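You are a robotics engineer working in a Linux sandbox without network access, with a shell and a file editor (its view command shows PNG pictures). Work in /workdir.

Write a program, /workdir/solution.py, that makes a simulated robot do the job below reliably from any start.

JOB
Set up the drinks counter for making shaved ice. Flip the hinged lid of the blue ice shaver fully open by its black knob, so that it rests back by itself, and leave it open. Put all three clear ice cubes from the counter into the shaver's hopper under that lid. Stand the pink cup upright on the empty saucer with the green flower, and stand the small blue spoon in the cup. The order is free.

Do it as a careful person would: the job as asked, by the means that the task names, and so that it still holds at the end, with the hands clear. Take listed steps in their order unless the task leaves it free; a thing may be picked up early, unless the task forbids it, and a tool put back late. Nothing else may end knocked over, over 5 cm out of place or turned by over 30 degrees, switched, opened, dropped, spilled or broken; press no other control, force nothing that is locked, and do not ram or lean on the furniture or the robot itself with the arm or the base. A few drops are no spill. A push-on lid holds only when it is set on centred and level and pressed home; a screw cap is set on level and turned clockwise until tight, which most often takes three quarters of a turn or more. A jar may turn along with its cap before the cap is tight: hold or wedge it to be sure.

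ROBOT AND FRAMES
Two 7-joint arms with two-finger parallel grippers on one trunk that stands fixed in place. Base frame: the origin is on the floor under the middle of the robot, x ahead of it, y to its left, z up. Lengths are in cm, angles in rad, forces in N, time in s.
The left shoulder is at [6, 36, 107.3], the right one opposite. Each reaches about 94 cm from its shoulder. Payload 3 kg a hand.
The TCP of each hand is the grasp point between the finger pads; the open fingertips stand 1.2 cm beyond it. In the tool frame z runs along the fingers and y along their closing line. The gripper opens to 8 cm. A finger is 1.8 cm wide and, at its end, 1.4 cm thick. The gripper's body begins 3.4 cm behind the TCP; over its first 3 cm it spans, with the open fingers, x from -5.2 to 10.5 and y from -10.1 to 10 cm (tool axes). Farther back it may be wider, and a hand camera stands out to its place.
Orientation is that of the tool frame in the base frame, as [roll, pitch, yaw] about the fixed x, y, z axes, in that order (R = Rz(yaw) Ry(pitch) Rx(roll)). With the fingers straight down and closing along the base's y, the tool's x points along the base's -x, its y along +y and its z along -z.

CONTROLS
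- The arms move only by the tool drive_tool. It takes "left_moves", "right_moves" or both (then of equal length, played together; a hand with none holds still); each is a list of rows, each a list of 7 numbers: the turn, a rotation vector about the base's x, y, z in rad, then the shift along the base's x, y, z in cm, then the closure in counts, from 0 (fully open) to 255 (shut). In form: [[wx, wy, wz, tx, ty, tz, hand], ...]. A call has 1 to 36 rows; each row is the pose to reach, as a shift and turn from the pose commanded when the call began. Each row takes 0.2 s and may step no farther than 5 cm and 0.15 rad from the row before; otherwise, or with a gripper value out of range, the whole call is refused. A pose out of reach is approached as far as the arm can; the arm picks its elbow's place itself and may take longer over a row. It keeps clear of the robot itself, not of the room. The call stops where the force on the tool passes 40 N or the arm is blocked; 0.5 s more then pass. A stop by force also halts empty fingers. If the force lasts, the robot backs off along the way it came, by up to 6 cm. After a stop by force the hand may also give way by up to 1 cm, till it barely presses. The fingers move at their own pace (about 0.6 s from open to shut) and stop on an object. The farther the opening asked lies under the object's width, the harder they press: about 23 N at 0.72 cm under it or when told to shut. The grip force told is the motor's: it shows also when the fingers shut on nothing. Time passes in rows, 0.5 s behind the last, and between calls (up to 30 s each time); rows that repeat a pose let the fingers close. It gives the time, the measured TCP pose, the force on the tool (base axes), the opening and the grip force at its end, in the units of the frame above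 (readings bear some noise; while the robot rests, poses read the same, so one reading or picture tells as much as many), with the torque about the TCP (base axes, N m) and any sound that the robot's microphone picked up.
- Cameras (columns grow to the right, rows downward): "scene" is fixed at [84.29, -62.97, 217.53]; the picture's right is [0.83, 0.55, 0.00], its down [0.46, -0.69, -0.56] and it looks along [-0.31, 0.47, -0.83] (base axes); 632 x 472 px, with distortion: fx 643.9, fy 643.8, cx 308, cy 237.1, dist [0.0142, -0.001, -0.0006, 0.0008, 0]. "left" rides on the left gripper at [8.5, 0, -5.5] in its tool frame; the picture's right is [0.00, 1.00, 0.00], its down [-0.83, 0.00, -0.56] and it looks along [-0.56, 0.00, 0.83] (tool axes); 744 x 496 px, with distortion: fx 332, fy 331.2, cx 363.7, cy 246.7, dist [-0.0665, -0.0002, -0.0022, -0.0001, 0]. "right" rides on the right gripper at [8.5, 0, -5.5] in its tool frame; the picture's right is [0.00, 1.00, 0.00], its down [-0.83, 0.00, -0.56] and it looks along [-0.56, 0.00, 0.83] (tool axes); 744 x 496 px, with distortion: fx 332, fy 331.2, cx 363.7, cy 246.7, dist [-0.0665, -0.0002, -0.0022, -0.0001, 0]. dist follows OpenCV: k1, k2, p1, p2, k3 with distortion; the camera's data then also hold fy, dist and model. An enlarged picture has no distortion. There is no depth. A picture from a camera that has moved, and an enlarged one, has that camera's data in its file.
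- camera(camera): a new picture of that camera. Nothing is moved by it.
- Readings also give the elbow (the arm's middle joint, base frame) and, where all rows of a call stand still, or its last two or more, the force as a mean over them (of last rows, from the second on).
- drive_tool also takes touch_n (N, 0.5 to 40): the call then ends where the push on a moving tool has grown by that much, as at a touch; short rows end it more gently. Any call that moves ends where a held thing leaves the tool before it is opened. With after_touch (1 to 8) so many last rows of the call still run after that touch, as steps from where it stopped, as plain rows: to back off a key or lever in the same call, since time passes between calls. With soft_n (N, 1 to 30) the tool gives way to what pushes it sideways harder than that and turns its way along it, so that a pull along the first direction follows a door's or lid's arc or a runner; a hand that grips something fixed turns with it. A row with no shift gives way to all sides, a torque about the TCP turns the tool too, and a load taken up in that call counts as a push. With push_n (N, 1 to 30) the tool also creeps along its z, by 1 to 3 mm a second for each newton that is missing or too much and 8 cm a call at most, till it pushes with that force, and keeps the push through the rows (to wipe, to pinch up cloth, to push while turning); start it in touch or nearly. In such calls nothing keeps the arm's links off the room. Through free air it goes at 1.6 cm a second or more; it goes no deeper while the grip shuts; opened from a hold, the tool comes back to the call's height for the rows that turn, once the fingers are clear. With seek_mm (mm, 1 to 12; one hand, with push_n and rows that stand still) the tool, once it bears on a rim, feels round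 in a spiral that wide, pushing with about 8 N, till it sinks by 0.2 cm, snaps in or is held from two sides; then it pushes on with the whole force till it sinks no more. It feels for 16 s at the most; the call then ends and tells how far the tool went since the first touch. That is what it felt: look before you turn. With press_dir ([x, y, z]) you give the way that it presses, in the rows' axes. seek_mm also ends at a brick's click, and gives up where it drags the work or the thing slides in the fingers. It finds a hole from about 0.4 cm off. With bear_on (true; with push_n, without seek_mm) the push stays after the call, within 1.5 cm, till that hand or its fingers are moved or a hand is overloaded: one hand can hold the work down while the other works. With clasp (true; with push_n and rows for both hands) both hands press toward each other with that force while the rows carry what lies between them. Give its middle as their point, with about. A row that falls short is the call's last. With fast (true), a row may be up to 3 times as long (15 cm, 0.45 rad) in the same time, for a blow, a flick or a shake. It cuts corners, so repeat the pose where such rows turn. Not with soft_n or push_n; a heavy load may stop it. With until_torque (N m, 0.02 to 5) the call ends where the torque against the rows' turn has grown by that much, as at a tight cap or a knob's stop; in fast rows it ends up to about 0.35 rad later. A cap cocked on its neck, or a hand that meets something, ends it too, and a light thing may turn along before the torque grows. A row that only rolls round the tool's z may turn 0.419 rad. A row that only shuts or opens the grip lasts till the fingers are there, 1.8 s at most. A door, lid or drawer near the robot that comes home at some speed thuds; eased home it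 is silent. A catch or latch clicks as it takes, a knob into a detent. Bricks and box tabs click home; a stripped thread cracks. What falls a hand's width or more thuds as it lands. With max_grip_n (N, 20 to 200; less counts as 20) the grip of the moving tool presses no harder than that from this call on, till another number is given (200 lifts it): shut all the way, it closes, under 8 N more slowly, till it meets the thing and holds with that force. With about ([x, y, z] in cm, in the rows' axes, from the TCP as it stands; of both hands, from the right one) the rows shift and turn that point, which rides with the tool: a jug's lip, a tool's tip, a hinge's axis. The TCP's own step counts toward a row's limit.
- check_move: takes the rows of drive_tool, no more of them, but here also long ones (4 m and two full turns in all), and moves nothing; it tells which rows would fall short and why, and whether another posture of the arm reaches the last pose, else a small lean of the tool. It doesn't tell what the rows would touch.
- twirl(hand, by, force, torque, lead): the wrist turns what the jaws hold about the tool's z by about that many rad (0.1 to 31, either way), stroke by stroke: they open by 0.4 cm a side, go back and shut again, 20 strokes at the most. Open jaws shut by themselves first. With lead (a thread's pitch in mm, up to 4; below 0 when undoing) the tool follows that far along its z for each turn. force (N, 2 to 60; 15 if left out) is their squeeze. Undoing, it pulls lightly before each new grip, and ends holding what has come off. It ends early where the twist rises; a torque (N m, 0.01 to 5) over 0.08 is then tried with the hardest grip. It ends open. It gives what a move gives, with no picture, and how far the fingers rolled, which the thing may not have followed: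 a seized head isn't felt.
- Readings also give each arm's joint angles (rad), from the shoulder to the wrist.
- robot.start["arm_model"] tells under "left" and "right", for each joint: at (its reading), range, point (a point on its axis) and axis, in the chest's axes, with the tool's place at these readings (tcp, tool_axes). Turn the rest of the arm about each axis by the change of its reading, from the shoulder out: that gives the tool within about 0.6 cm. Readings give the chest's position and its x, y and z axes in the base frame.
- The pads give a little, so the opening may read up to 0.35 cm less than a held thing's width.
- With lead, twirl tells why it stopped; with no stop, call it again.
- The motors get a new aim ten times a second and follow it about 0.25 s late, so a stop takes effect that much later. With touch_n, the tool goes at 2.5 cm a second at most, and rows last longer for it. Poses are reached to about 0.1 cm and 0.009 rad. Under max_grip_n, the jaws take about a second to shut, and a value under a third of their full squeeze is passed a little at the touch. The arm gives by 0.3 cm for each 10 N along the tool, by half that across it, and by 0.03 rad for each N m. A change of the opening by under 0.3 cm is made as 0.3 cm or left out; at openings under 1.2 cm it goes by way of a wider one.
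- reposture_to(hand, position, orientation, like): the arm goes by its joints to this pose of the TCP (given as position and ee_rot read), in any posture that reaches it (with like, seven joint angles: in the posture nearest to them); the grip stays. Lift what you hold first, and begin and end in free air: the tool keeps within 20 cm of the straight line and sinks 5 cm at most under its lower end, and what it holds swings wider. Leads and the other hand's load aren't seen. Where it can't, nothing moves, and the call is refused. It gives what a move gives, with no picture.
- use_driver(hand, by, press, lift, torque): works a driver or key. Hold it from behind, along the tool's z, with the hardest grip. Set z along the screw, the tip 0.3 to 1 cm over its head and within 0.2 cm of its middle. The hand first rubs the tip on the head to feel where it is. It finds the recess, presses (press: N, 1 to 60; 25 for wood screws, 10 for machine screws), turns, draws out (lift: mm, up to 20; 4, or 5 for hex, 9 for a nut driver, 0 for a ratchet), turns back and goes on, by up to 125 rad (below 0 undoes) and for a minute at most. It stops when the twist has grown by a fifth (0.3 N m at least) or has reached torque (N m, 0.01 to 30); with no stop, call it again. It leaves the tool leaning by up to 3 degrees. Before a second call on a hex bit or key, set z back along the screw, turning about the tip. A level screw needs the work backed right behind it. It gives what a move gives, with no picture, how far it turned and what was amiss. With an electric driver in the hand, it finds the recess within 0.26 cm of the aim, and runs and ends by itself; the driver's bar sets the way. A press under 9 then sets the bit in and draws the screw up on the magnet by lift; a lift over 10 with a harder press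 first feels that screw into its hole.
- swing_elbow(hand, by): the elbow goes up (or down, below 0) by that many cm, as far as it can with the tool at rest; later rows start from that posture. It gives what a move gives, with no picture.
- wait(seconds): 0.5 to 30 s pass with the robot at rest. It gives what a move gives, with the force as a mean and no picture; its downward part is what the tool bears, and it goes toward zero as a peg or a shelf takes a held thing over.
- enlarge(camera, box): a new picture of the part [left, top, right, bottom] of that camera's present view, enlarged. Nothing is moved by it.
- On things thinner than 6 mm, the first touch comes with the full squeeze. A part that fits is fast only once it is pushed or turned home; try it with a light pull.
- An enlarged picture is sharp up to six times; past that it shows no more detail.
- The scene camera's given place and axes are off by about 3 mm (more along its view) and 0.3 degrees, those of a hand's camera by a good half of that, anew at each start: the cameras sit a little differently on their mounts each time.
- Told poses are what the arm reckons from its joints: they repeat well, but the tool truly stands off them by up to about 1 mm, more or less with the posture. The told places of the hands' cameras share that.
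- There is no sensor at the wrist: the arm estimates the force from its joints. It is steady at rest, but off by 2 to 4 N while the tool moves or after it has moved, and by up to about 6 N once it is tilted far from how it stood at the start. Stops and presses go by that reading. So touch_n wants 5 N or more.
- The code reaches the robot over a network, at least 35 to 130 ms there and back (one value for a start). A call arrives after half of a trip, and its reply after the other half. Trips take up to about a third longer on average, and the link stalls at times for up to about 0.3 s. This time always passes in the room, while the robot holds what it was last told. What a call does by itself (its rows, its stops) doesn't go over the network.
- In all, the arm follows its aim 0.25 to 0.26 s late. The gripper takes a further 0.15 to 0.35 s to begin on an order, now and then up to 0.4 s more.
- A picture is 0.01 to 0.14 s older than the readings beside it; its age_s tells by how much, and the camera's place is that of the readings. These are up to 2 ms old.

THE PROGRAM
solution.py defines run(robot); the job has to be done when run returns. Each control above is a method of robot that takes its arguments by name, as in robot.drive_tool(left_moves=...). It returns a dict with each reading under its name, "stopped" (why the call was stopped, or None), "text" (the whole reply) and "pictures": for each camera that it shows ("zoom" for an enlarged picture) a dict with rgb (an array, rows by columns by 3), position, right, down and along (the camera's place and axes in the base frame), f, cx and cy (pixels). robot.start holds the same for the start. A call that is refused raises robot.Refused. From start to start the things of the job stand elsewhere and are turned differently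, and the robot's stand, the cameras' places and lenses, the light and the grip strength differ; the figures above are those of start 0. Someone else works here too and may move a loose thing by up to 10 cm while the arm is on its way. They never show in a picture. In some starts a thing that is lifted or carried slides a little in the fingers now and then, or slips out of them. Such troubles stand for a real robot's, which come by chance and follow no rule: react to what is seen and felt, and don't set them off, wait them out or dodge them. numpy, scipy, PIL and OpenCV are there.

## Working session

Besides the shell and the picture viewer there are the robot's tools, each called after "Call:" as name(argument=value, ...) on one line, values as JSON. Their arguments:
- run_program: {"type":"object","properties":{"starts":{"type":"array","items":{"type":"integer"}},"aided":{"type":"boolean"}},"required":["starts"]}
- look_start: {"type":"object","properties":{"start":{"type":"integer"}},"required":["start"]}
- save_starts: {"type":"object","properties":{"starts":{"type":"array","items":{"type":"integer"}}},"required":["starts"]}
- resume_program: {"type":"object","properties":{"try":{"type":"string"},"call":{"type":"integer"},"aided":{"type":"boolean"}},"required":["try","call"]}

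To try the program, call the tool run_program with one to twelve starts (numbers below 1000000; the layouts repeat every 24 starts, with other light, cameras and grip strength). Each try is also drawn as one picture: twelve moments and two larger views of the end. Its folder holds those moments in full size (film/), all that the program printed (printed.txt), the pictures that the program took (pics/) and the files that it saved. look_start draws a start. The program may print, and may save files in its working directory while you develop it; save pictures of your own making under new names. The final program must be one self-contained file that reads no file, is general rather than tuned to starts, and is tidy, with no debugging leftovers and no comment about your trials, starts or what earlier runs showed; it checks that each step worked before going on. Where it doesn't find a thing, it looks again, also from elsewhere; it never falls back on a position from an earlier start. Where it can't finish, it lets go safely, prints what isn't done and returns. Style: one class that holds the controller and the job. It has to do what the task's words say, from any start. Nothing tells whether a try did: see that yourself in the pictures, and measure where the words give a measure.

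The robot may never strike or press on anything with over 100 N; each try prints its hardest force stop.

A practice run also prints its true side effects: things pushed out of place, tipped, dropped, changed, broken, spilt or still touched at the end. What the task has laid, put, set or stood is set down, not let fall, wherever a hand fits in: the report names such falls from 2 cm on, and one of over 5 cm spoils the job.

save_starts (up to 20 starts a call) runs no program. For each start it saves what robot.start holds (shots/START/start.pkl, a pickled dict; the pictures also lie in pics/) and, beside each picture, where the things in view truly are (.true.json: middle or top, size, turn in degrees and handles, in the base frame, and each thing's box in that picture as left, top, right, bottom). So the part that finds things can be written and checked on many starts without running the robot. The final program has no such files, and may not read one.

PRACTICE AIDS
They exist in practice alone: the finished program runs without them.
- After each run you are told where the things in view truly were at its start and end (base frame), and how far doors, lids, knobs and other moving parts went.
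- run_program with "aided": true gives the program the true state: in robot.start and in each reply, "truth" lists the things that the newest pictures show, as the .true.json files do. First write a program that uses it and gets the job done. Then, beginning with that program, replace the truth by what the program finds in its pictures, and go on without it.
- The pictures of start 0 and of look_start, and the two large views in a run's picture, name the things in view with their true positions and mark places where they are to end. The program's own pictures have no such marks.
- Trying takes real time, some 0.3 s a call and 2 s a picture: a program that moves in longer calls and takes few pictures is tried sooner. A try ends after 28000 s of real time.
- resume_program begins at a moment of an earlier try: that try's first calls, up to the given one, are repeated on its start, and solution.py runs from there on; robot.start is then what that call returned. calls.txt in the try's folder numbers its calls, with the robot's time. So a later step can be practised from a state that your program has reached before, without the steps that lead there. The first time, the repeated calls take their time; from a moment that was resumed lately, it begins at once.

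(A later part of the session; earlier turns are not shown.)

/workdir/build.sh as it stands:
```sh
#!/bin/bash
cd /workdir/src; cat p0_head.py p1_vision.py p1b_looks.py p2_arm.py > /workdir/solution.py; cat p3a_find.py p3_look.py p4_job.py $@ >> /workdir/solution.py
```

```bash
cd /workdir && cat runs/033_start80/printed.txt | head -40; grep -h "rests\|load spoon" runs/033_*/log.txt | head -60; ls; wc -l src/*.py
```

```text
Setback: the fingers did not close on the cube.
Setback: no clear motion was found.
Setback: the spoon slipped out of the fingers.
   rests 0.01 [0.4, 1.5, 3.3] None
   load spoon strayed 0.59 as gripped e [-0.03,-0.06,0.01]
   rests 0.02 [1.8, 0.6, 3.3] None
   load spoon strayed 0.2 as gripped e [-0.08,-0.12,0.13]
   rests 0.01 [-2.0, 1.3, 4.0] None
   load spoon strayed 0.23 as gripped e [0.06,0.05,-0.07]
   rests 0.06 [-0.7, 2.1, 3.5] None
   load spoon strayed 0.77 as gripped e [0.31,0.03,0.11]
   load spoon strayed 0.53 as gripped e [0.3,0.06,0.13]
   rests 0.07 [-2.4, -2.2, 2.6] None
   load spoon strayed 0.19 as gripped e [0.06,-0.15,0.02]
   rests 0.04 [4.4, -2.2, 1.3] None
   rests 0.04 [2.2, 0.0, 1.2] None
   load spoon strayed 0.34 as gripped e [0.01,0.01,0.04]
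   rests 0.06 [-0.5, 1.1, 3.7] None
   load spoon strayed 0.23 as gripped e [0.16,0.1,0.09]
   rests 0.04 [0.2, 1.8, 3.1] None
   load spoon strayed 0.18 as gripped e [-0.1,-0.1,0.11]
   rests 0.03 [-2.1, 0.0, 5.7] None
   load spoon strayed 0.28 as gripped e [-0.02,-0.06,-0.01]
   rests 0.08 [0.2, 1.6, 7.7] None
   load spoon strayed 0.0 as gripped e [0.44,0.02,-0.06]
   rests 0.09 [-1.0, -2.3, 5.5] None
   rests 0.06 [1.2, -2.5, 3.2] None
   rests 0.06 [-0.4, 0.5, 3.7] None
   load spoon strayed 0.19 as gripped e [-0.17,0.04,0.23]
   rests 0.06 [2.5, 1.8, 3.0] None
   load spoon strayed 0.44 as gripped e [0.1,-0.04,0.05]
build.sh
c1.out
c1.py
c2.out
c2.py
c3.py
cal.py
d1.py
d2.py
data.py
e1.py
e2.py
e3.py
ed.py
exlib.py
exp_pinch.py
fake.py
fakeall.sh
fk
h.out
k1.py
k2.out
k2.py
lint.py
lsstarts.py
m1.py
m2.py
m3.py
mont.py
mv.py
o0
o0.txt
o1
o1.txt
o58_0.pkl
o58_1.pkl
o60_0.pkl
o60_1.pkl
pics
runs
shotlib.py
shots
sl.py
sol_v18.py
sol_v23.py
sol_v24.py
solution.py
src
src_bak12
src_bak18
src_bak23
src_bak24
start0
t1.py
t10.py
t11.py
t12.py
t13.py
t14.py
t15.py
t16.py
t2.py
t20.py
t21.py
t22.py
t23.py
t24.py
t25.py
t26.py
t27.py
t28.py
t29.py
t3.py
t30.py
t31.py
t32.py
t33.py
t33lib.py
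t34.py
t35.py
t36.py
t37.py
t4.py
t40.py
t41.py
t42.py
t43.py
t44.py
t45.py
t45_0.pkl
t45_1.pkl
t46.py
t47.py
t48.py
t48_0.pkl
t48_1.pkl
t49.py
t5.py
t50.py
t51.py
t52.py
t53.py
t54.py
t55.py
t56.py
t57.py
t58.py
t59.py
t6.py
t60.py
t61.py
t62.py
t7.py
t8.py
t9.py
tidy1.py
util.py
v
v1.py
vt.py
    87 src/aided.py
   119 src/aided_old.py
   188 src/p0_head.py
   192 src/p1_vision.py
    69 src/p1b_looks.py
   374 src/p2_arm.py
   169 src/p3_look.py
   237 src/p3a_find.py
   534 src/p4_job.py
    20 src/x1.py
  1989 total
```

```bash
cd /workdir && cut -c1-220 runs/033_start80/log.txt | head -220
```

```text
  first_survey t=0 cpu=3.9 | shaver e[-0.2,0.1,0.0] m[0.52,0.52] | grater e[-0.1,-0.0,0.0] m[0.32,0.08]
STEP survey 0.0
  survey t=22 cpu=9.8 | shaver e[0.0,0.0,0.0] m[0.48,0.48] | grater e[-0.1,-0.0,0.0] m[0.29,0.1] | cup e[-0.1,-0.0,0.0] m[0.79,0.79] | saucer e[-0.1,-0.1,0.0] m[0.76,0.24] | spoon e[0.1,-0.1,0.0] m[0.69,0.62] | cubes [-0
STEP open_lid 21.9
  inspect_shaver t=37 cpu=0.6 | shaver e[0.1,-0.1,0.0] m[0.47] lid 0.0/-0.0
  swing to 82
  follow_shaver t=42 cpu=0.4 | shaver e[0.1,-0.1,0.0] m[0.44]
  inspect_shaver t=57 cpu=0.5 | shaver e[0.0,-0.1,0.0] m[0.49] lid 84.5/82.7
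   settle 65.3 right touch [75.9,-3.1,125.5] [75.5,-3.1,125.6] [-2.6,-0.8,0.2] 0.0 []
  inspect_shaver t=69 cpu=0.5 | shaver e[0.0,-0.1,0.0] m[0.48] lid 110.0/110.0
STEP load_ice 69.1
  release left 1.75
  release right 1.75
  look_again t=76 cpu=0.3 | cubes [0.1,-0.0,0.0] [-0.1,-0.0,0.0] [-0.0,-0.0,0.0] m[0.83,0.68,0.57,0.44,0.34,0.26,0.21]
   width cube 2.76 84.1
  release right 1.75
  follow_shaver t=88 cpu=0.3 | shaver e[0.4,-0.2,0.0] m[0.35]
   let go cube [70.0,-3.6,113.9] 3.96 92.8
STEP load_ice 97.8
  release left 1.75
  release right 1.75
  look_again t=104 cpu=0.3 | cubes [-8.8,-13.9,0.0] [-0.1,-0.0,0.0] m[0.6,0.55,0.5,0.48,0.44,0.42,0.4]
  look_again t=114 cpu=0.2 | cubes [-8.4,-15.2,0.0] [-0.1,-0.0,0.0] m[0.49,0.44,0.42,0.34,0.32,0.31,0.28]
Setback: the fingers did not close on the cube.
STEP survey 124.7
  survey t=144 cpu=6.8 | shaver e[0.1,-0.1,0.0] m[0.5,0.5] | grater e[-0.1,-0.0,0.0] m[0.3,0.14] | cup e[-0.1,-0.0,0.0] m[0.79,0.79] | saucer e[-0.1,-0.1,0.0] m[0.76,0.76] | spoon e[0.1,-0.1,0.0] m[0.69,0.57] | cubes [-0
STEP load_ice 143.7
  release left 1.75
  release right 1.5
  look_again t=159 cpu=0.2 | cubes [0.0,0.0,0.0] [-0.1,-0.0,0.0] m[0.57,0.54,0.49,0.48,0.44,0.43,0.39]
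   width cube 2.76 168.9
  release right 1.75
  follow_shaver t=172 cpu=0.3 | shaver e[0.1,-0.2,0.0] m[0.45]
   let go cube [66.0,-3.7,113.6] 3.96 176.8
STEP load_ice 181.7
  release left 1.5
  release right 1.75
  look_again t=192 cpu=0.3 | cubes [0.1,0.2,0.0] m[0.94,0.92,0.47,0.38,0.36,0.3,0.25]
Setback: no clear motion was found.
STEP survey 194.1
  survey t=213 cpu=7.2 | shaver e[0.1,0.1,0.0] m[0.48,0.48] | grater e[-0.1,-0.0,0.0] m[0.31,0.31] | cup e[-0.1,-0.0,0.0] m[0.79,0.79] | saucer e[-0.1,-0.1,0.0] m[0.76,0.76] | spoon e[0.1,-0.1,0.0] m[0.63,0.36] | cubes [
STEP set_cup 213.1
  look_again t=228 cpu=0.2 | cup e[0.0,-0.1,0.0] m[0.79,0.79]
   width cup 0.23 237.1
   load cup strayed 0.4 as gripped e [-0.16,0.08,0.18]
  look_at_cup_and_saucer t=242 cpu=0.7 | cup e[0.1,0.1,0.1] m[0.77,0.76] | saucer e[0.1,-0.0,0.0] m[0.65,0.65]
   settle 247.4 right touch [48.7,28.8,95.5] [48.7,28.9,96.2] [-0.5,0.1,1.4] 0.23 []
   let go cup [47.4,33.0,91.1] 3.0 247.4
  inspect_cup t=258 cpu=0.5 | cup e[-0.0,0.0,0.0] m[0.81,0.81] | saucer e[0.0,0.1,0.0] m[0.64,0.64]
STEP stand_spoon 258.5
  look_again t=268 cpu=0.3 | spoon e[0.2,0.0,0.0] m[0.74,0.74]
   settle 275.4 right touch [67.3,-17.8,91.0] [67.4,-17.8,91.6] [-0.4,-1.0,0.6] 2.74 []
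   rests 0.09 [-1.0, -2.3, 5.5] None
   width spoon 0.76 278.9
   settle 288.1 right touch [39.3,2.9,90.9] [39.3,3.0,91.6] [2.6,-1.0,1.1] 0.74 []
   let go spoon [41.5,1.1,90.3] 2.74 288.1
STEP stand_spoon 290.7
  look_again t=300 cpu=0.3 | spoon e[0.0,-0.0,0.0] m[0.71,0.71]
   settle 308.9 left touch [38.5,3.7,90.9] [38.5,3.6,91.4] [0.3,-0.7,0.9] 2.76 []
   rests 0.06 [1.2, -2.5, 3.2] None
   settle 312.6 left stopped in row 4 (left hand): the held thing left the tool; the commanded pose is now the  [38.5,3.7,95.4] [38.5,3.7,95.4] [0.3,-0.5,-0.6] 0.0 []
   width spoon 0.0 312.6
Setback: the spoon slipped out of the fingers.
STEP survey 313.8
  survey t=331 cpu=6.7 | shaver e[0.0,-0.1,0.0] m[0.49,0.49] | grater e[-0.1,-0.0,0.0] m[0.32,0.12] | cup e[-0.1,-0.0,0.0] m[0.79,0.79] | saucer e[-0.1,-0.1,0.0] m[0.74,0.74] | spoon e[-0.0,0.1,0.0] m[0.73,0.61] | cubes 
STEP stand_spoon 330.9
  look_again t=342 cpu=0.2 | spoon e[-0.1,0.1,0.0] m[0.82,0.82]
   settle 350.5 left touch [37.6,4.1,90.9] [37.6,4.1,91.4] [-0.2,0.1,1.1] 2.81 []
   rests 0.06 [-0.4, 0.5, 3.7] None
   width spoon 0.85 354.0
   load spoon strayed 0.19 as gripped e [-0.17,0.04,0.23]
  look_at_spoon_and_cup t=358 cpu=0.5 | cup e[0.1,-0.2,0.0] m[0.67,0.66] | spoon e[-0.1,0.0,0.1] m[0.68,0.68]
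   let go spoon [44.6,32.2,96.5] 2.6 363.0
  inspect_cup t=374 cpu=0.5 | cup e[0.1,-0.1,0.0] m[0.76,0.76] | saucer e[0.1,-0.0,0.0] m[0.69,0.69] | spoon e[0.0,-0.1,0.1] m[0.8]
STEP load_ice 374.4
  release left 1.75
  release right 1.75
  look_again t=390 cpu=0.2 | cubes [0.1,0.2,0.0] m[0.94,0.92,0.44,0.4,0.33,0.33,0.27]
   width cube 2.76 398.7
  release left 1.25
  follow_shaver t=407 cpu=0.3 | shaver e[0.1,0.1,0.0] m[0.44]
   settle 411.3 left touch [68.5,-2.5,114.0] [68.5,-2.5,115.2] [0.4,0.6,1.4] 2.76 []
   let go cube [68.7,-2.4,114.6] 4.41 411.3
STEP final_look 416.5
  inspect_shaver t=423 cpu=0.4 | shaver e[0.1,-0.1,0.0] m[0.5] lid 110.0/110.0
  survey t=438 cpu=6.0 | shaver e[-0.0,-0.0,0.0] m[0.48,0.48] | grater e[-0.1,-0.0,0.0] m[0.3,0.12] | cup e[-0.1,-0.0,0.0] m[0.75,0.75] | saucer e[-0.1,-0.1,0.0] m[0.75,0.75] | cubes m[0.5,0.44,0.36,0.36,0.35,0.34] front
  inspect_cup t=450 cpu=0.5 | cup e[0.1,-0.1,0.0] m[0.76,0.76] | saucer e[0.2,-0.0,0.0] m[0.66,0.66] | spoon e[0.1,-0.1,0.1] m[0.81]
STEP clear_hands 450.5
Done: the lid is fully open.
Done: all ice cubes are in the hopper.
Done: the cup stands on the saucer.
Done: the spoon stands in the cup.
```

```bash
cd /workdir && ./build.sh && python3 lint.py; grep -n "Logged\|truth\|pickle\|open(" solution.py; cp solution.py sol_v25.py; rm -rf src_bak25; cp -r src src_bak25; wc -l solution.py; python3 -c "import solution"
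```

```text
unused ['__init__']
no doc ['__init__', 'run', 'passable', 'edge']
[(28811, 551)]
1375:    def lid_is_open(self):
1385:        if LID_STAYS - 8 <= self.lid and not self.lid_is_open():
1388:        if not self.lid_is_open():
1702:        return [("the lid is fully open", self.lid_is_open(), self.open_lid),
1763 solution.py
```

```bash
cd /workdir && sed -n 1,460p solution.py
```

```text
"""Sets up the drinks counter: opens the ice shaver, loads the ice, stands the cup and the spoon.

Things are found by fitting their outlines to camera pictures. Each hand motion is picked from many
candidates by testing reach and clearance on a model of the arms and the counter. Lengths are in cm
and in the base frame; angles are in degrees unless they belong to joints or to rows.
"""
import contextlib
import itertools

import cv2
import numpy as np
from scipy import ndimage
from scipy.spatial import ConvexHull
from scipy.spatial.transform import Rotation

HANDS = ("left", "right")
SIDE = {"left": 1.0, "right": -1.0}
AHEAD, LEFT, UP = np.eye(3)
ASKEW = np.array([0.48, 0.6, 0.64])
FINGERS_DOWN = np.diag([-1.0, 1.0, -1.0])

# The robot: full opening, wrist geometry, hand camera in the tool frame, postures that seed the IK.
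OPEN = 8.0
WRIST_BACK, WRIST_OFFSET, WRIST_REACH = 20.7, 8.8, 71.3
CAMERA_AT = np.array([8.5, 0.0, -5.5])
CAMERA_AXES = np.array([[0.0, -0.8265, -0.563], [1.0, 0.0, 0.0], [0.0, -0.563, 0.8265]])
REST_POSTURE = np.array([-0.35, -0.75, 0.0, 1.95, 0.0, 1.75, -0.9])
SEEDS = np.array([[-1.1, 0.5, 1.3, 1.7, -0.6, 1.2, 0.0], [-0.5, 0.3, 0.6, 1.7, -0.2, 1.2, 0.0],
                  [0.0, 0.2, 0.0, 1.7, 0.0, 1.2, 0.0], [0.5, 0.3, -0.6, 1.7, 0.2, 1.2, 0.0],
                  [1.1, 0.5, -1.3, 1.7, 0.6, 1.2, 0.0], [0.0, 0.2, 0.0, 1.7, 1.4, 1.5, 0.0],
                  [0.0, 0.2, 0.0, 1.7, -1.4, 1.5, 0.0]])
# Balls round the forearm with all joints at zero: link, offset from the wrist (y inward), radius.
ARM_BALLS = np.array([[3, 8.2, 5, -38.4, 6.5], [3, 8.2, -5, -38.4, 6.5], [3, 2, 0, -32, 6.5],
                      [4, 0, 0, -26, 6.2], [4, 0, 0, -21, 6.2], [4, 0, 3, -16.5, 5.5],
                      [4, 0, 7.5, -13, 3.8], [4, 0, 8.5, -9.5, 3.6], [4, 0, 8.5, -5.5, 4.2],
                      [4, 0, 7.5, 0, 5.6], [4, 0, 3.5, 0, 5.5], [5, 0, -0.5, 0, 5.7],
                      [5, -4.4, 0, 0, 5.3]])

# The furniture and the things. The shaver's points are given from the middle of its foot.
COUNTER, COUNTER_DEPTH = 90.0, 57.5
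HINGE = np.array([5.7, 0.0, 26.4])
KNOB = np.array([-3.0, 0.0, 28.55])
KNOB_WIDTH, LID_OPEN, LID_STAYS = 2.2, 110.0, 68.0
FOOT_HEIGHT, HOPPER_FLOOR, HOPPER_HALF = 1.4, 20.4, 4.8
CUBE_HALF = np.array([1.4, 1.4, 1.3])
CUBES = 3
CUP_HEIGHT, CUP_RIM, CUP_FOOT, CUP_FLOOR = 6.6, 4.9, 3.25, 0.4
SAUCER_RADIUS, SAUCER_HEIGHT, SAUCER_WELL = 8.5, 2.0, 1.0
SPOON_HALF = 7.0
SPOON_BALLS = np.array([[x, 0, 0.3, 0.5] for x in np.arange(-6.5, 6.6, 1.0)] + [[5, y, 0, 0.2] for y in (-1.2, 1.2)])


# -------------------------------------------------------------------- geometry

def unit(vector):
    vector = np.asarray(vector, float)
    return vector / np.linalg.norm(vector, axis=-1, keepdims=True)


def turn(axis, degrees):
    """Rotation matrices about one or many unit axes by one or many angles."""
    vectors = np.asarray(axis, float) * np.radians(degrees)[..., None]
    return Rotation.from_rotvec(vectors.reshape(-1, 3)).as_matrix().reshape(vectors.shape + (3,))


def turn_between(start, end):
    """Rotation vectors, in base axes, that lead from one orientation to the other."""
    relative = end @ np.swapaxes(start, -1, -2)
    return Rotation.from_matrix(relative.reshape(-1, 3, 3)).as_rotvec().reshape(relative.shape[:-1])


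def apply(rotations, vectors):
    return np.einsum("...ij,...j->...i", rotations, vectors)


def axes_along(z, x_hint):
    """Right-handed axes with the given z, and x as near to the hint as can be."""
    z = unit(z)
    y = unit(np.cross(z, x_hint))
    return np.stack([np.cross(y, z), y, np.broadcast_to(z, y.shape)], -1)


def heading(degrees):
    return turn(UP, degrees)[..., 0]


def combinations(*choices):
    """One array per list of choices; together they run through every combination."""
    return np.array(list(itertools.product(*choices)), float).T


def stroke(poses, steps):
    """Fills in waypoints between key poses (position, axes), each of them one or a batch."""
    shape = np.broadcast_shapes(*[np.shape(p)[:-1] for p, _ in poses], *[r.shape[:-2] for _, r in poses])
    poses = [(np.broadcast_to(p, shape + (3,)), np.broadcast_to(r, shape + (3, 3))) for p, r in poses]
    points, axes = [poses[0][0]], [poses[0][1]]
    for (p0, r0), (p1, r1), count in zip(poses, poses[1:], steps):
        swing = turn_between(r0, r1)
        for share in np.arange(1, count + 1) / count:
            points.append(p0 + share * (p1 - p0))
            axes.append(turn(swing, np.degrees(share)) @ r0)
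    return np.stack(points, -2), np.stack(axes, -3)


def box(low, high, origin=np.zeros(3), axes=np.eye(3)):
    """A solid is (centre, axes, half sizes, whether it is round about its z)."""
    low, high = np.array(low, float), np.array(high, float)
    return origin + axes @ (low + high) / 2, axes, (high - low) / 2, False


def rod(start, end, radius, origin=np.zeros(3), axes=np.eye(3)):
    start, end = origin + axes @ np.array(start, float), origin + axes @ np.array(end, float)
    length = np.linalg.norm(end - start)
    return (start + end) / 2, axes_along(end - start, ASKEW), np.array([radius, radius, length / 2]), True


COUNTER_SOLID = box([0, -150, 0], [200, 150, COUNTER])


def gaps(points, radii, solids, cap=6.0):
    """Least distance, up to the cap, from each set of balls (..., n, 3) to the solids."""
    flat = np.ascontiguousarray(points.reshape(-1, 3).T, np.float32)
    low, high = flat.min(1), flat.max(1)
    within = cap + np.max(radii)
    nearest = np.full(flat.shape[1], within, np.float32)
    for centre, axes, half, is_round in solids:
        extent = np.abs(axes) @ half + within
        if np.any(centre - extent > high) or np.any(centre + extent < low):
            continue
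        x, y, z = np.abs(axes.T.astype(np.float32) @ flat - (centre @ axes).astype(np.float32)[:, None])
        beyond = [np.sqrt(x * x + y * y) - float(half[0])] if is_round else [x - float(half[0]), y - float(half[1])]
        beyond.append(z - float(half[2]))
        outside = np.sqrt(sum(np.maximum(d, 0) ** 2 for d in beyond))
        np.minimum(nearest, outside + np.minimum(np.maximum.reduce(beyond), 0), out=nearest)
    return np.minimum((nearest.reshape(points.shape[:-1]) - radii).min(-1), cap)


def hand_balls(width):
    """Balls (x, y, z, radius) in the tool frame that trace the fingers, hand, camera and wrist."""
    profile = [(0, 1.2), (1.4, 1.2), (0, 0.2), (1.75, 0.2), (0, -0.8), (2.1, -0.8), (2.4, -1.6), (2.7, -2.4)]
    balls = [(x, side * (width / 2 + y), z, 0) for side in (-1, 1) for y, z in profile for x in (-0.95, 0.95)]
    balls += [(x, y, -3.4, 0) for x in (-2.1, 0, 2.1) for y in np.linspace(-10.2, 10.2, 17)]
    balls += [(0, y, z, 2.6) for y in np.linspace(-8, 8, 7) for z in (-6.2, -9.4, -12.4)]
    balls += [(-5, y, z, 0.3) for y in (-1.7, 1.7) for z in (-4.4, -7.8)]
    balls += [(9.3, -1, -6.6, 2.1), (9.3, 1, -6.6, 2.1), (6.3, 0, -8, 1.2), (4, 0, -9, 1.2)]
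    balls += [(0, 0, z, 5.0) for z in (-14, -17.5, -21.5, -25.5)]
    return np.array(balls)


def placed(points, positions, axes):
    """Points (n, 3) of a frame, in base coordinates, for one pose of that frame or a batch."""
    return points @ np.swapaxes(axes, -1, -2) + np.asarray(positions)[..., None, :]


def viewpoint(eye, target, picture_top):
    """The tool pose that puts the hand's camera at the eye, looking at the target."""
    axes = axes_along(target - eye, np.cross(target - eye, picture_top)) @ CAMERA_AXES.T
    return eye - axes @ CAMERA_AT, axes


def compose(frame, pose):
    """A pose (position, axes) that is given in a frame, in the coordinates that the frame is given in."""
    return frame[0] + apply(frame[1], pose[0]), frame[1] @ pose[1]


def inverse(frame):
    back = np.swapaxes(frame[1], -1, -2)
    return -apply(back, frame[0]), back


def levelled(axes):
    """The axes, turned by the shortest way until their z points up."""
    lean = np.cross(axes[:, 2], UP) + 1e-9
    return turn(unit(lean), np.degrees(np.arccos(np.clip(axes[2, 2], -1, 1)))) @ axes


def circle(radius, height, count=24):
    return heading(np.arange(count) * 360 / count) * radius + height * UP


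def cube_corners():
    return combinations(*[(-1, 1)] * 3).T * CUBE_HALF


def as_balls(points, radius=0.0):
    return np.c_[points, np.full(len(points), radius)]


# -------------------------------------------------------------------- pictures

def project(view, points):
    """Pixel coordinates of points in a picture, and their depths."""
    axes = np.array([view["right"], view["down"], view["along"]])
    x, y, depth = np.moveaxis((points - view["position"]) @ axes.T, -1, 0)
    x, y = x / np.maximum(depth, 0.1), y / np.maximum(depth, 0.1)
    if "dist" in view:
        k1, k2, p1, p2, k3 = view["dist"]
        r2 = np.minimum(x * x + y * y, 3.0)
        scale = 1 + r2 * (k1 + r2 * (k2 + r2 * k3)) + 2 * (p1 * y + p2 * x)
        x, y = x * scale + p2 * r2, y * scale + p1 * r2
    return np.stack([view["f"] * x + view["cx"], view.get("fy", view["f"]) * y + view["cy"]], -1), depth


def look_up(image, pixels):
    """The image's values at pixel coordinates (n, 2); zero outside of it."""
    padded = np.zeros((len(pixels) // 1024 + 1, 1024, 2), np.float32)
    padded.reshape(-1, 2)[:len(pixels)] = np.clip(pixels, -9, 9999)
    return cv2.remap(image, padded, None, cv2.INTER_LINEAR).reshape(-1, *image.shape[2:])[:len(pixels)]


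def paint_map(view, name, scale):
    """How well each pixel shows a paint, from 0 to 1. Ice shows as a little bluer than what lies round it."""
    key = name, round(np.log2(scale)) if name == "ice" else 0
    if key not in view:
        rgb = cv2.GaussianBlur(view["rgb"].astype(np.float32), (0, 0), 0.7) + 6
        if name == "ice":
            blue = cv2.GaussianBlur(np.log(rgb[..., 2] / rgb[..., 0]), (0, 0), 0.15 * 2 ** key[1])
            coarse = cv2.resize(blue, None, fx=2.0 ** -key[1], fy=2.0 ** -key[1], interpolation=cv2.INTER_AREA)
            around = cv2.resize(ndimage.median_filter(coarse, 9), blue.shape[::-1])
            view[key] = np.clip((blue - around) * np.sign(0.4 - around) / 0.04, 0, 1) * (np.abs(blue) < 0.5)
        else:
            middle, spread, palest = PAINTS[name]
            hue, saturation, _ = cv2.split(cv2.cvtColor(rgb, cv2.COLOR_RGB2HSV))
            off = np.abs((hue - middle + 180) % 360 - 180)
            view[key] = np.clip(2.5 - 1.5 * off / spread, 0, 1) * np.clip((saturation - palest) / 0.15, 0, 1)
    return view[key]


def edge_map(view, blur, faint):
    """Edges as vectors at twice their angle, of length 1 on a clear edge.

    faint gives the steps in brightness and in colour, both as logarithms, that are only just an edge.
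    """
    key = round(2 * np.log2(max(blur, 1.0))), faint
    if key not in view:
        blur = 2 ** (key[0] / 2)
        red, green, blue = cv2.split(np.log(cv2.GaussianBlur(view["rgb"].astype(np.float32), (0, 0), blur) + 12))
        field = 0
        for layer in (green / faint[0], (red - green) / faint[1], (blue - green) / faint[1]):
            down, right = np.gradient(2.5 * blur * layer)
            field = field + np.dstack([down * down - right * right, -2 * right * down])
        strongest = ndimage.maximum_filter(np.hypot(field[..., 0], field[..., 1]), 2 * round(1.2 * blur) + 1)
        view[key] = (field / (strongest[..., None] + 1)).astype(np.float32)
    return view[key]


def blue_slope(view, blur):
    """The way in which the picture grows bluer, of length 1 on a step that is only just clear."""
    key = "blue", round(2 * np.log2(max(blur, 1.0)))
    if key not in view:
        blur = 2 ** (key[1] / 2)
        red, _, blue = cv2.split(np.log(cv2.GaussianBlur(view["rgb"].astype(np.float32), (0, 0), blur) + 12))
        slope = np.dstack(np.gradient(2.5 * blur * (blue - red))[::-1])
        view[key] = (slope / 0.02 * (np.linalg.norm(slope, axis=2, keepdims=True) < 0.3)).astype(np.float32)
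    return view[key]


def pieces(start, end, normals, step):
    """Cuts an edge into pieces: the middle and span of each, and the normals of the two faces that meet in it."""
    count = int(np.ceil(np.linalg.norm(end - start) / step))
    return [[start + (i + 0.5) / count * (end - start), (end - start) / count, *normals] for i in range(count)]


def outline(*bodies, step=0.7):
    """Pieces of the edges of convex bodies, which are given by their corners."""
    edges = []
    for corners in bodies:
        hull = ConvexHull(corners)
        for face, corner in np.argwhere(hull.neighbors > np.arange(len(hull.neighbors))[:, None]):
            normals = hull.equations[[face, hull.neighbors[face, corner]], :3]
            if normals[0] @ normals[1] < 0.9999:
                start, end = corners[np.delete(hull.simplices[face], corner)]
                edges += pieces(start, end, normals[::1 if np.cross(*normals) @ (end - start) > 0 else -1], step)
    return np.array(edges)


def drawn(*lines, step=0.7):
    """Pieces of lines that show from all sides; a line is given by its corners."""
    return np.array([piece for line in lines for start, end in zip(line, line[1:])
                     for piece in pieces(start, end, (UP, -UP), step)])


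def ring(radius, height):
    return circle(radius, height, 36)[np.arange(-1, 36)]


def square(middle, half):
    return middle + np.sqrt(2) * half * heading(np.arange(45, 406, 90))


def block(low, high, bevel=0.0):
    """Corners of a block with bevelled edges."""
    middle, half = np.add(high, low) / 2, np.subtract(high, low) / 2
    signs = combinations(*[(-1, 1)] * 3).T
    return np.concatenate([middle + signs * (half - bevel * (1 - axis)) for axis in np.eye(3)[:3 if bevel else 1]])


def roller(start, end, radius):
    """Corners of a cylinder."""
    start, end = np.array(start, float), np.array(end, float)
    around = circle(radius, 0, 16) @ axes_along(end - start, ASKEW).T
    return np.r_[start + around, end + around]


def depth_map(view, solids):
    """For each pixel, how far the sight is free before it meets the box round one of the solids."""
    height, width = view["rgb"].shape[:2]
    x, y = np.meshgrid(np.arange(2, width, 5) - view["cx"], np.arange(2, height, 5) - view["cy"])
    bend = view.get("dist", [0.0])[0] * (x * x + y * y) / view["f"] ** 2
    sideways = (x[..., None] * view["right"] + y[..., None] * view["down"]) / view["f"]
    rays = view["along"] + sideways * (1 - bend + 3 * bend ** 2)[..., None]
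    depth = np.full(x.shape, 999.0)
    for centre, axes, half, _ in solids:
        eye, pace = (view["position"] - centre) @ axes, 1 / (rays @ axes + 1e-9)
        enter = np.maximum.reduce(np.moveaxis(-eye * pace - half * np.abs(pace), -1, 0))
        leave = np.minimum.reduce(np.moveaxis(-eye * pace + half * np.abs(pace), -1, 0))
        depth = np.where((0 < enter) & (enter < leave), np.minimum(depth, enter), depth)
    return cv2.resize(depth.astype(np.float32), (width, height), interpolation=cv2.INTER_NEAREST)


def pixels_per_cm(view, positions):
    return view["f"] / np.linalg.norm(np.reshape(positions, (-1, 3)).mean(0) - view["position"])


def unhidden(view, pixels, depth):
    return look_up(view["depth"], pixels.reshape(-1, 2)).reshape(depth.shape) > np.where(depth > 2, depth - 1.2, np.inf)


def edge_match(views, looks, frames, blur):
    """For a batch of frames, how well the outline that a thing would have lies on edges in the pictures.

    Parts that are out of sight do not count, unless all pictures together show less than one outline.
    """
    positions, axes = frames
    middles, spans, first, second = np.moveaxis(looks["edges"], 1, 0)
    matched, in_sight, whole = np.zeros(len(positions)), np.zeros(len(positions)), np.inf
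    for view in views:
        scale = pixels_per_cm(view, positions)
        eye = apply(np.swapaxes(axes, 1, 2), view["position"] - positions)
        facing = [eye @ normals.T > np.sum(middles * normals, 1) for normals in (first, second)]
        frame, piece = np.nonzero(facing[0] != facing[1])
        (start, depth), (end, _) = (project(view, placed(middles + side * spans, positions, axes)[frame, piece])
                                    for side in (-0.5, 0.5))
        length, pixels = np.linalg.norm(end - start, axis=1) + 1e-6, (start + end) / 2
        right, down = (end - start).T / length * np.where(facing[0][frame, piece], 1, -1)
        field = look_up(edge_map(view, blur * scale, looks["faint"]), pixels).T
        match = field[0] * (right * right - down * down) + field[1] * 2 * right * down
        if "ice" in looks["paint"]:
            rise = look_up(blue_slope(view, max(blur, 0.15) * scale), pixels).T
            match = (match + np.tanh(rise[0] * down - rise[1] * right)) / 2
        weight = length * unhidden(view, pixels, depth) / np.sqrt(scale)
        matched += np.bincount(frame, match * weight, len(positions))
        in_sight += np.bincount(frame, weight, len(positions))
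        whole = min(whole, np.sqrt(scale) * np.linalg.norm(spans, axis=1)[piece].sum() / len(positions))
    return matched / np.maximum(in_sight, looks["in_sight"] * whole)


def paint_match(views, paints, frames, least_in_sight=0.0):
    """For a batch of frames, the share of a thing's painted spots in sight that show their paint."""
    count = sum(len(spots) for spots in paints.values())
    matched, in_sight, whole = 0.0, 0.0, []
    for view, (name, spots) in itertools.product(views, paints.items()):
        scale = pixels_per_cm(view, frames[0])
        pixels, depth = project(view, placed(spots, *frames))
        weight = np.sqrt(scale) * unhidden(view, pixels, depth)
        matched += np.sum(weight * look_up(paint_map(view, name, scale), pixels.reshape(-1, 2)).reshape(depth.shape), 1)
        in_sight += weight.sum(1)
        whole.append(np.sqrt(scale) * count)
    return matched / np.maximum(in_sight, max(1 + count, least_in_sight * min(whole, default=0)))


def distinct(found):
    """Of frames with their merits, the best one at each place, the best of all first."""
    kept = []
    for frame, merit in sorted(found, key=lambda pair: -pair[1]):
        if all(np.linalg.norm(frame[0] - other[0]) > 2.3 for other, _ in kept):
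            kept.append((frame, merit))
    return kept


# Paints: hue, its spread, and the least saturation.
PAINTS = {"pink": (340, 14, 0.3), "teal": (208, 12, 0.15), "navy": (224, 13, 0.14), "green": (125, 45, 0.15),
          "orange": (12, 16, 0.15), "wood": (33, 8, 0.28)}
# Edges (y, z) of a fully open finger on the side that faces the hand's camera.
FINGER_LINES = [[(4.05, 0.96), (5.43, 0.97), (5.43, -0.48)], [(4.94, 0.95), (4.95, -0.53), (3.95, -0.52)],
                [(5.58, -0.56), (6.64, -2.15), (6.64, -2.8)],
                [(5.86, -2.14), (4.8, -0.56), (3.89, -1.54), (4.49, -2.73)]]
# How things look, each in its own frame.
#   edges, faint, in_sight: the outline, the faintest edges that count, the share that has to be in sight.
#   paint, by_paint: spots that show a paint, and the weight of the paint beside the edges.
#   sure: the merit from which the thing counts as seen.
#   height, grid, yaws: for a search, the frame's height over the ground, the grid's step, the turns to try.
#   pivots, play: angles by which the thing may swing between the fingers, and the doubt round each such pose.
LOOKS = {
    "fingers": {
        "edges": drawn(*[np.array([[0.9, side * y, z] for y, z in line]) for line in FINGER_LINES for side in (-1, 1)],
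                       step=0.3),
        "faint": (0.15, 0.3), "in_sight": 0.5, "paint": {}, "by_paint": 0.0, "sure": 0.35},
    "cube": {
        "edges": outline(block(-CUBE_HALF, CUBE_HALF, 0.25), step=0.85),
        "paint": {"ice": np.r_[[np.zeros(3)], circle(1.0, 0, 8)]},
        "faint": (0.04, 0.03), "in_sight": 0.75, "by_paint": 0.0, "sure": 0.55,
        "height": CUBE_HALF[2], "grid": 0.4, "yaws": np.arange(0, 90, 15)},
    "cup": {
        "edges": outline(np.r_[circle(4.97, 6.5), circle(CUP_FOOT, 0)], step=1.2),
        "paint": {"pink": np.r_[[3 * UP], circle(4.2, 5.8, 12), circle(2.9, 1.0, 8)]},
        "faint": (1.0, 0.2), "in_sight": 0.5, "by_paint": 0.5, "sure": 0.58,
        "height": 0.0, "grid": 1.0, "yaws": [0],
        "pivots": np.arange(-32, 33, 8), "play": [0.4, 0.1, 0.5, 1.5, 3, 1.5]},
    "saucer": {
        "edges": drawn(ring(7.9, 2.05), ring(8.4, 1.9), ring(4.5, 1.05), step=1.5),
        "paint": {"green": circle(2.6, 1.0, 18), "orange": circle(8.1, 1.95, 36)},
        "faint": (0.3, 0.1), "in_sight": 0.5, "by_paint": 0.5, "sure": 0.4,
        "height": 0.0, "grid": 0.6, "yaws": [0]},
    "spoon": {
        "edges": outline(np.array([[x, side * y, z] for x, y in ((-7, 0.5), (3, 0.22))
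                                   for side in (-1, 1) for z in (-0.2, 0)]),
                         np.r_[circle(1, 0.15, 16), circle(0.5, -0.2, 16)] * [2, 1.4, 1] + 5.1 * AHEAD),
        "paint": {"navy": np.r_[circle(0.8, 0, 6) + 5 * AHEAD, np.linspace(-6.5 * AHEAD, 6.5 * AHEAD, 14)]},
        "faint": (1.0, 0.2), "in_sight": 0.5, "by_paint": 0.5, "sure": 0.48,
        "height": 0.2, "grid": 0.6, "yaws": np.arange(0, 360, 5),
        "pivots": np.arange(0, 55, 6), "play": [0.3, 0.08, 0.12, 1, 2.5, 1]},
    "shaver": {
        "edges": outline(block([-10, -9, 0], [10, 9, 1.3], 0.35), block([-6, -6, 16], [6, 6, 20], 0.4),
                         block([-5.5, -5.5, 20], [5.5, 5.5, 26], 0.3), roller([0, -8.4, 26.5], [0, -16, 26.5], 1.2),
                         step=1.0),
        "paint": {"teal": np.r_[[18 * UP], block([-8, -7, 1], [8, 7, 1.4]), block([-5, -5, 17], [5, 5, 19])],
                  "wood": np.linspace([0, -9, 26.5], [0, -15.5, 26.5], 6)},
        "faint": (0.15, 0.1), "in_sight": 0.5, "by_paint": 0.3, "sure": 0.25,
        "height": 0.0, "grid": 1.2, "yaws": np.arange(-40, 41, 8)},
    "lid": {
        "edges": outline(block([-5.3, -5.45, 26.2], [5.5, 5.45, 26.6]), roller(KNOB - 0.4 * UP, KNOB + 0.3 * UP, 1.05)),
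        "paint": {"teal": block([-4.4, -4.4, 26.2], [4.4, 4.4, 26.5])},
        "faint": (0.15, 0.1), "in_sight": 0.5, "by_paint": 0.2, "sure": 0.3},
    "grater": {
        "edges": np.r_[outline(roller([0, 0, 0], [0, 0, 1], 7), roller([-11.2, 0, 15.5], [-9.8, 0, 15.5], 4.0),
                               roller([-9.8, 0, 15.5], [3, 0, 15.5], 4.2), roller([5.5, 0, 23], [11.8, 0, 23], 1.2),
                               block([-7.35, -3.45, 19], [-0.55, 3.45, 25.5]), step=1.0),
                       drawn(square([-3.95, 0, 25.5], 2.95), square([-3.95, 0, 25.5], 3.35), step=1.0)],
        "paint": {"wood": np.linspace([8.5, 0, 23], [11, 0, 23], 3)},
        "faint": (0.08, 0.05), "in_sight": 0.5, "by_paint": 0.0, "sure": 0.18,
        "height": 0.0, "grid": 1.0, "yaws": np.arange(-40, 41, 8)},
}
LOOKS["cube up close"] = dict(LOOKS["cube"], paint={})
LOOKS["lying spoon"] = dict(LOOKS["spoon"], in_sight=0.7)
MAYBE_A_CUBE, CLEARLY_A_CUBE = 0.44, 0.63
MACHINES = ("shaver", "legs", "hopper", "lid", "grater")


class ShavedIceSetup:
    """The controller and the job. A step that goes wrong raises RuntimeError and is tried again."""

    def __init__(self, robot):
        self.robot = robot
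        self.reading = robot.start
        self.random = np.random.default_rng(0)
        self.arms = {hand: self.arm_model(hand) for hand in HANDS}
        self.parked = {hand: self.rest_posture(hand) for hand in HANDS}
        self.aim = {hand: self.pose(hand) for hand in HANDS}
        self.opening = dict.fromkeys(HANDS, OPEN)
```

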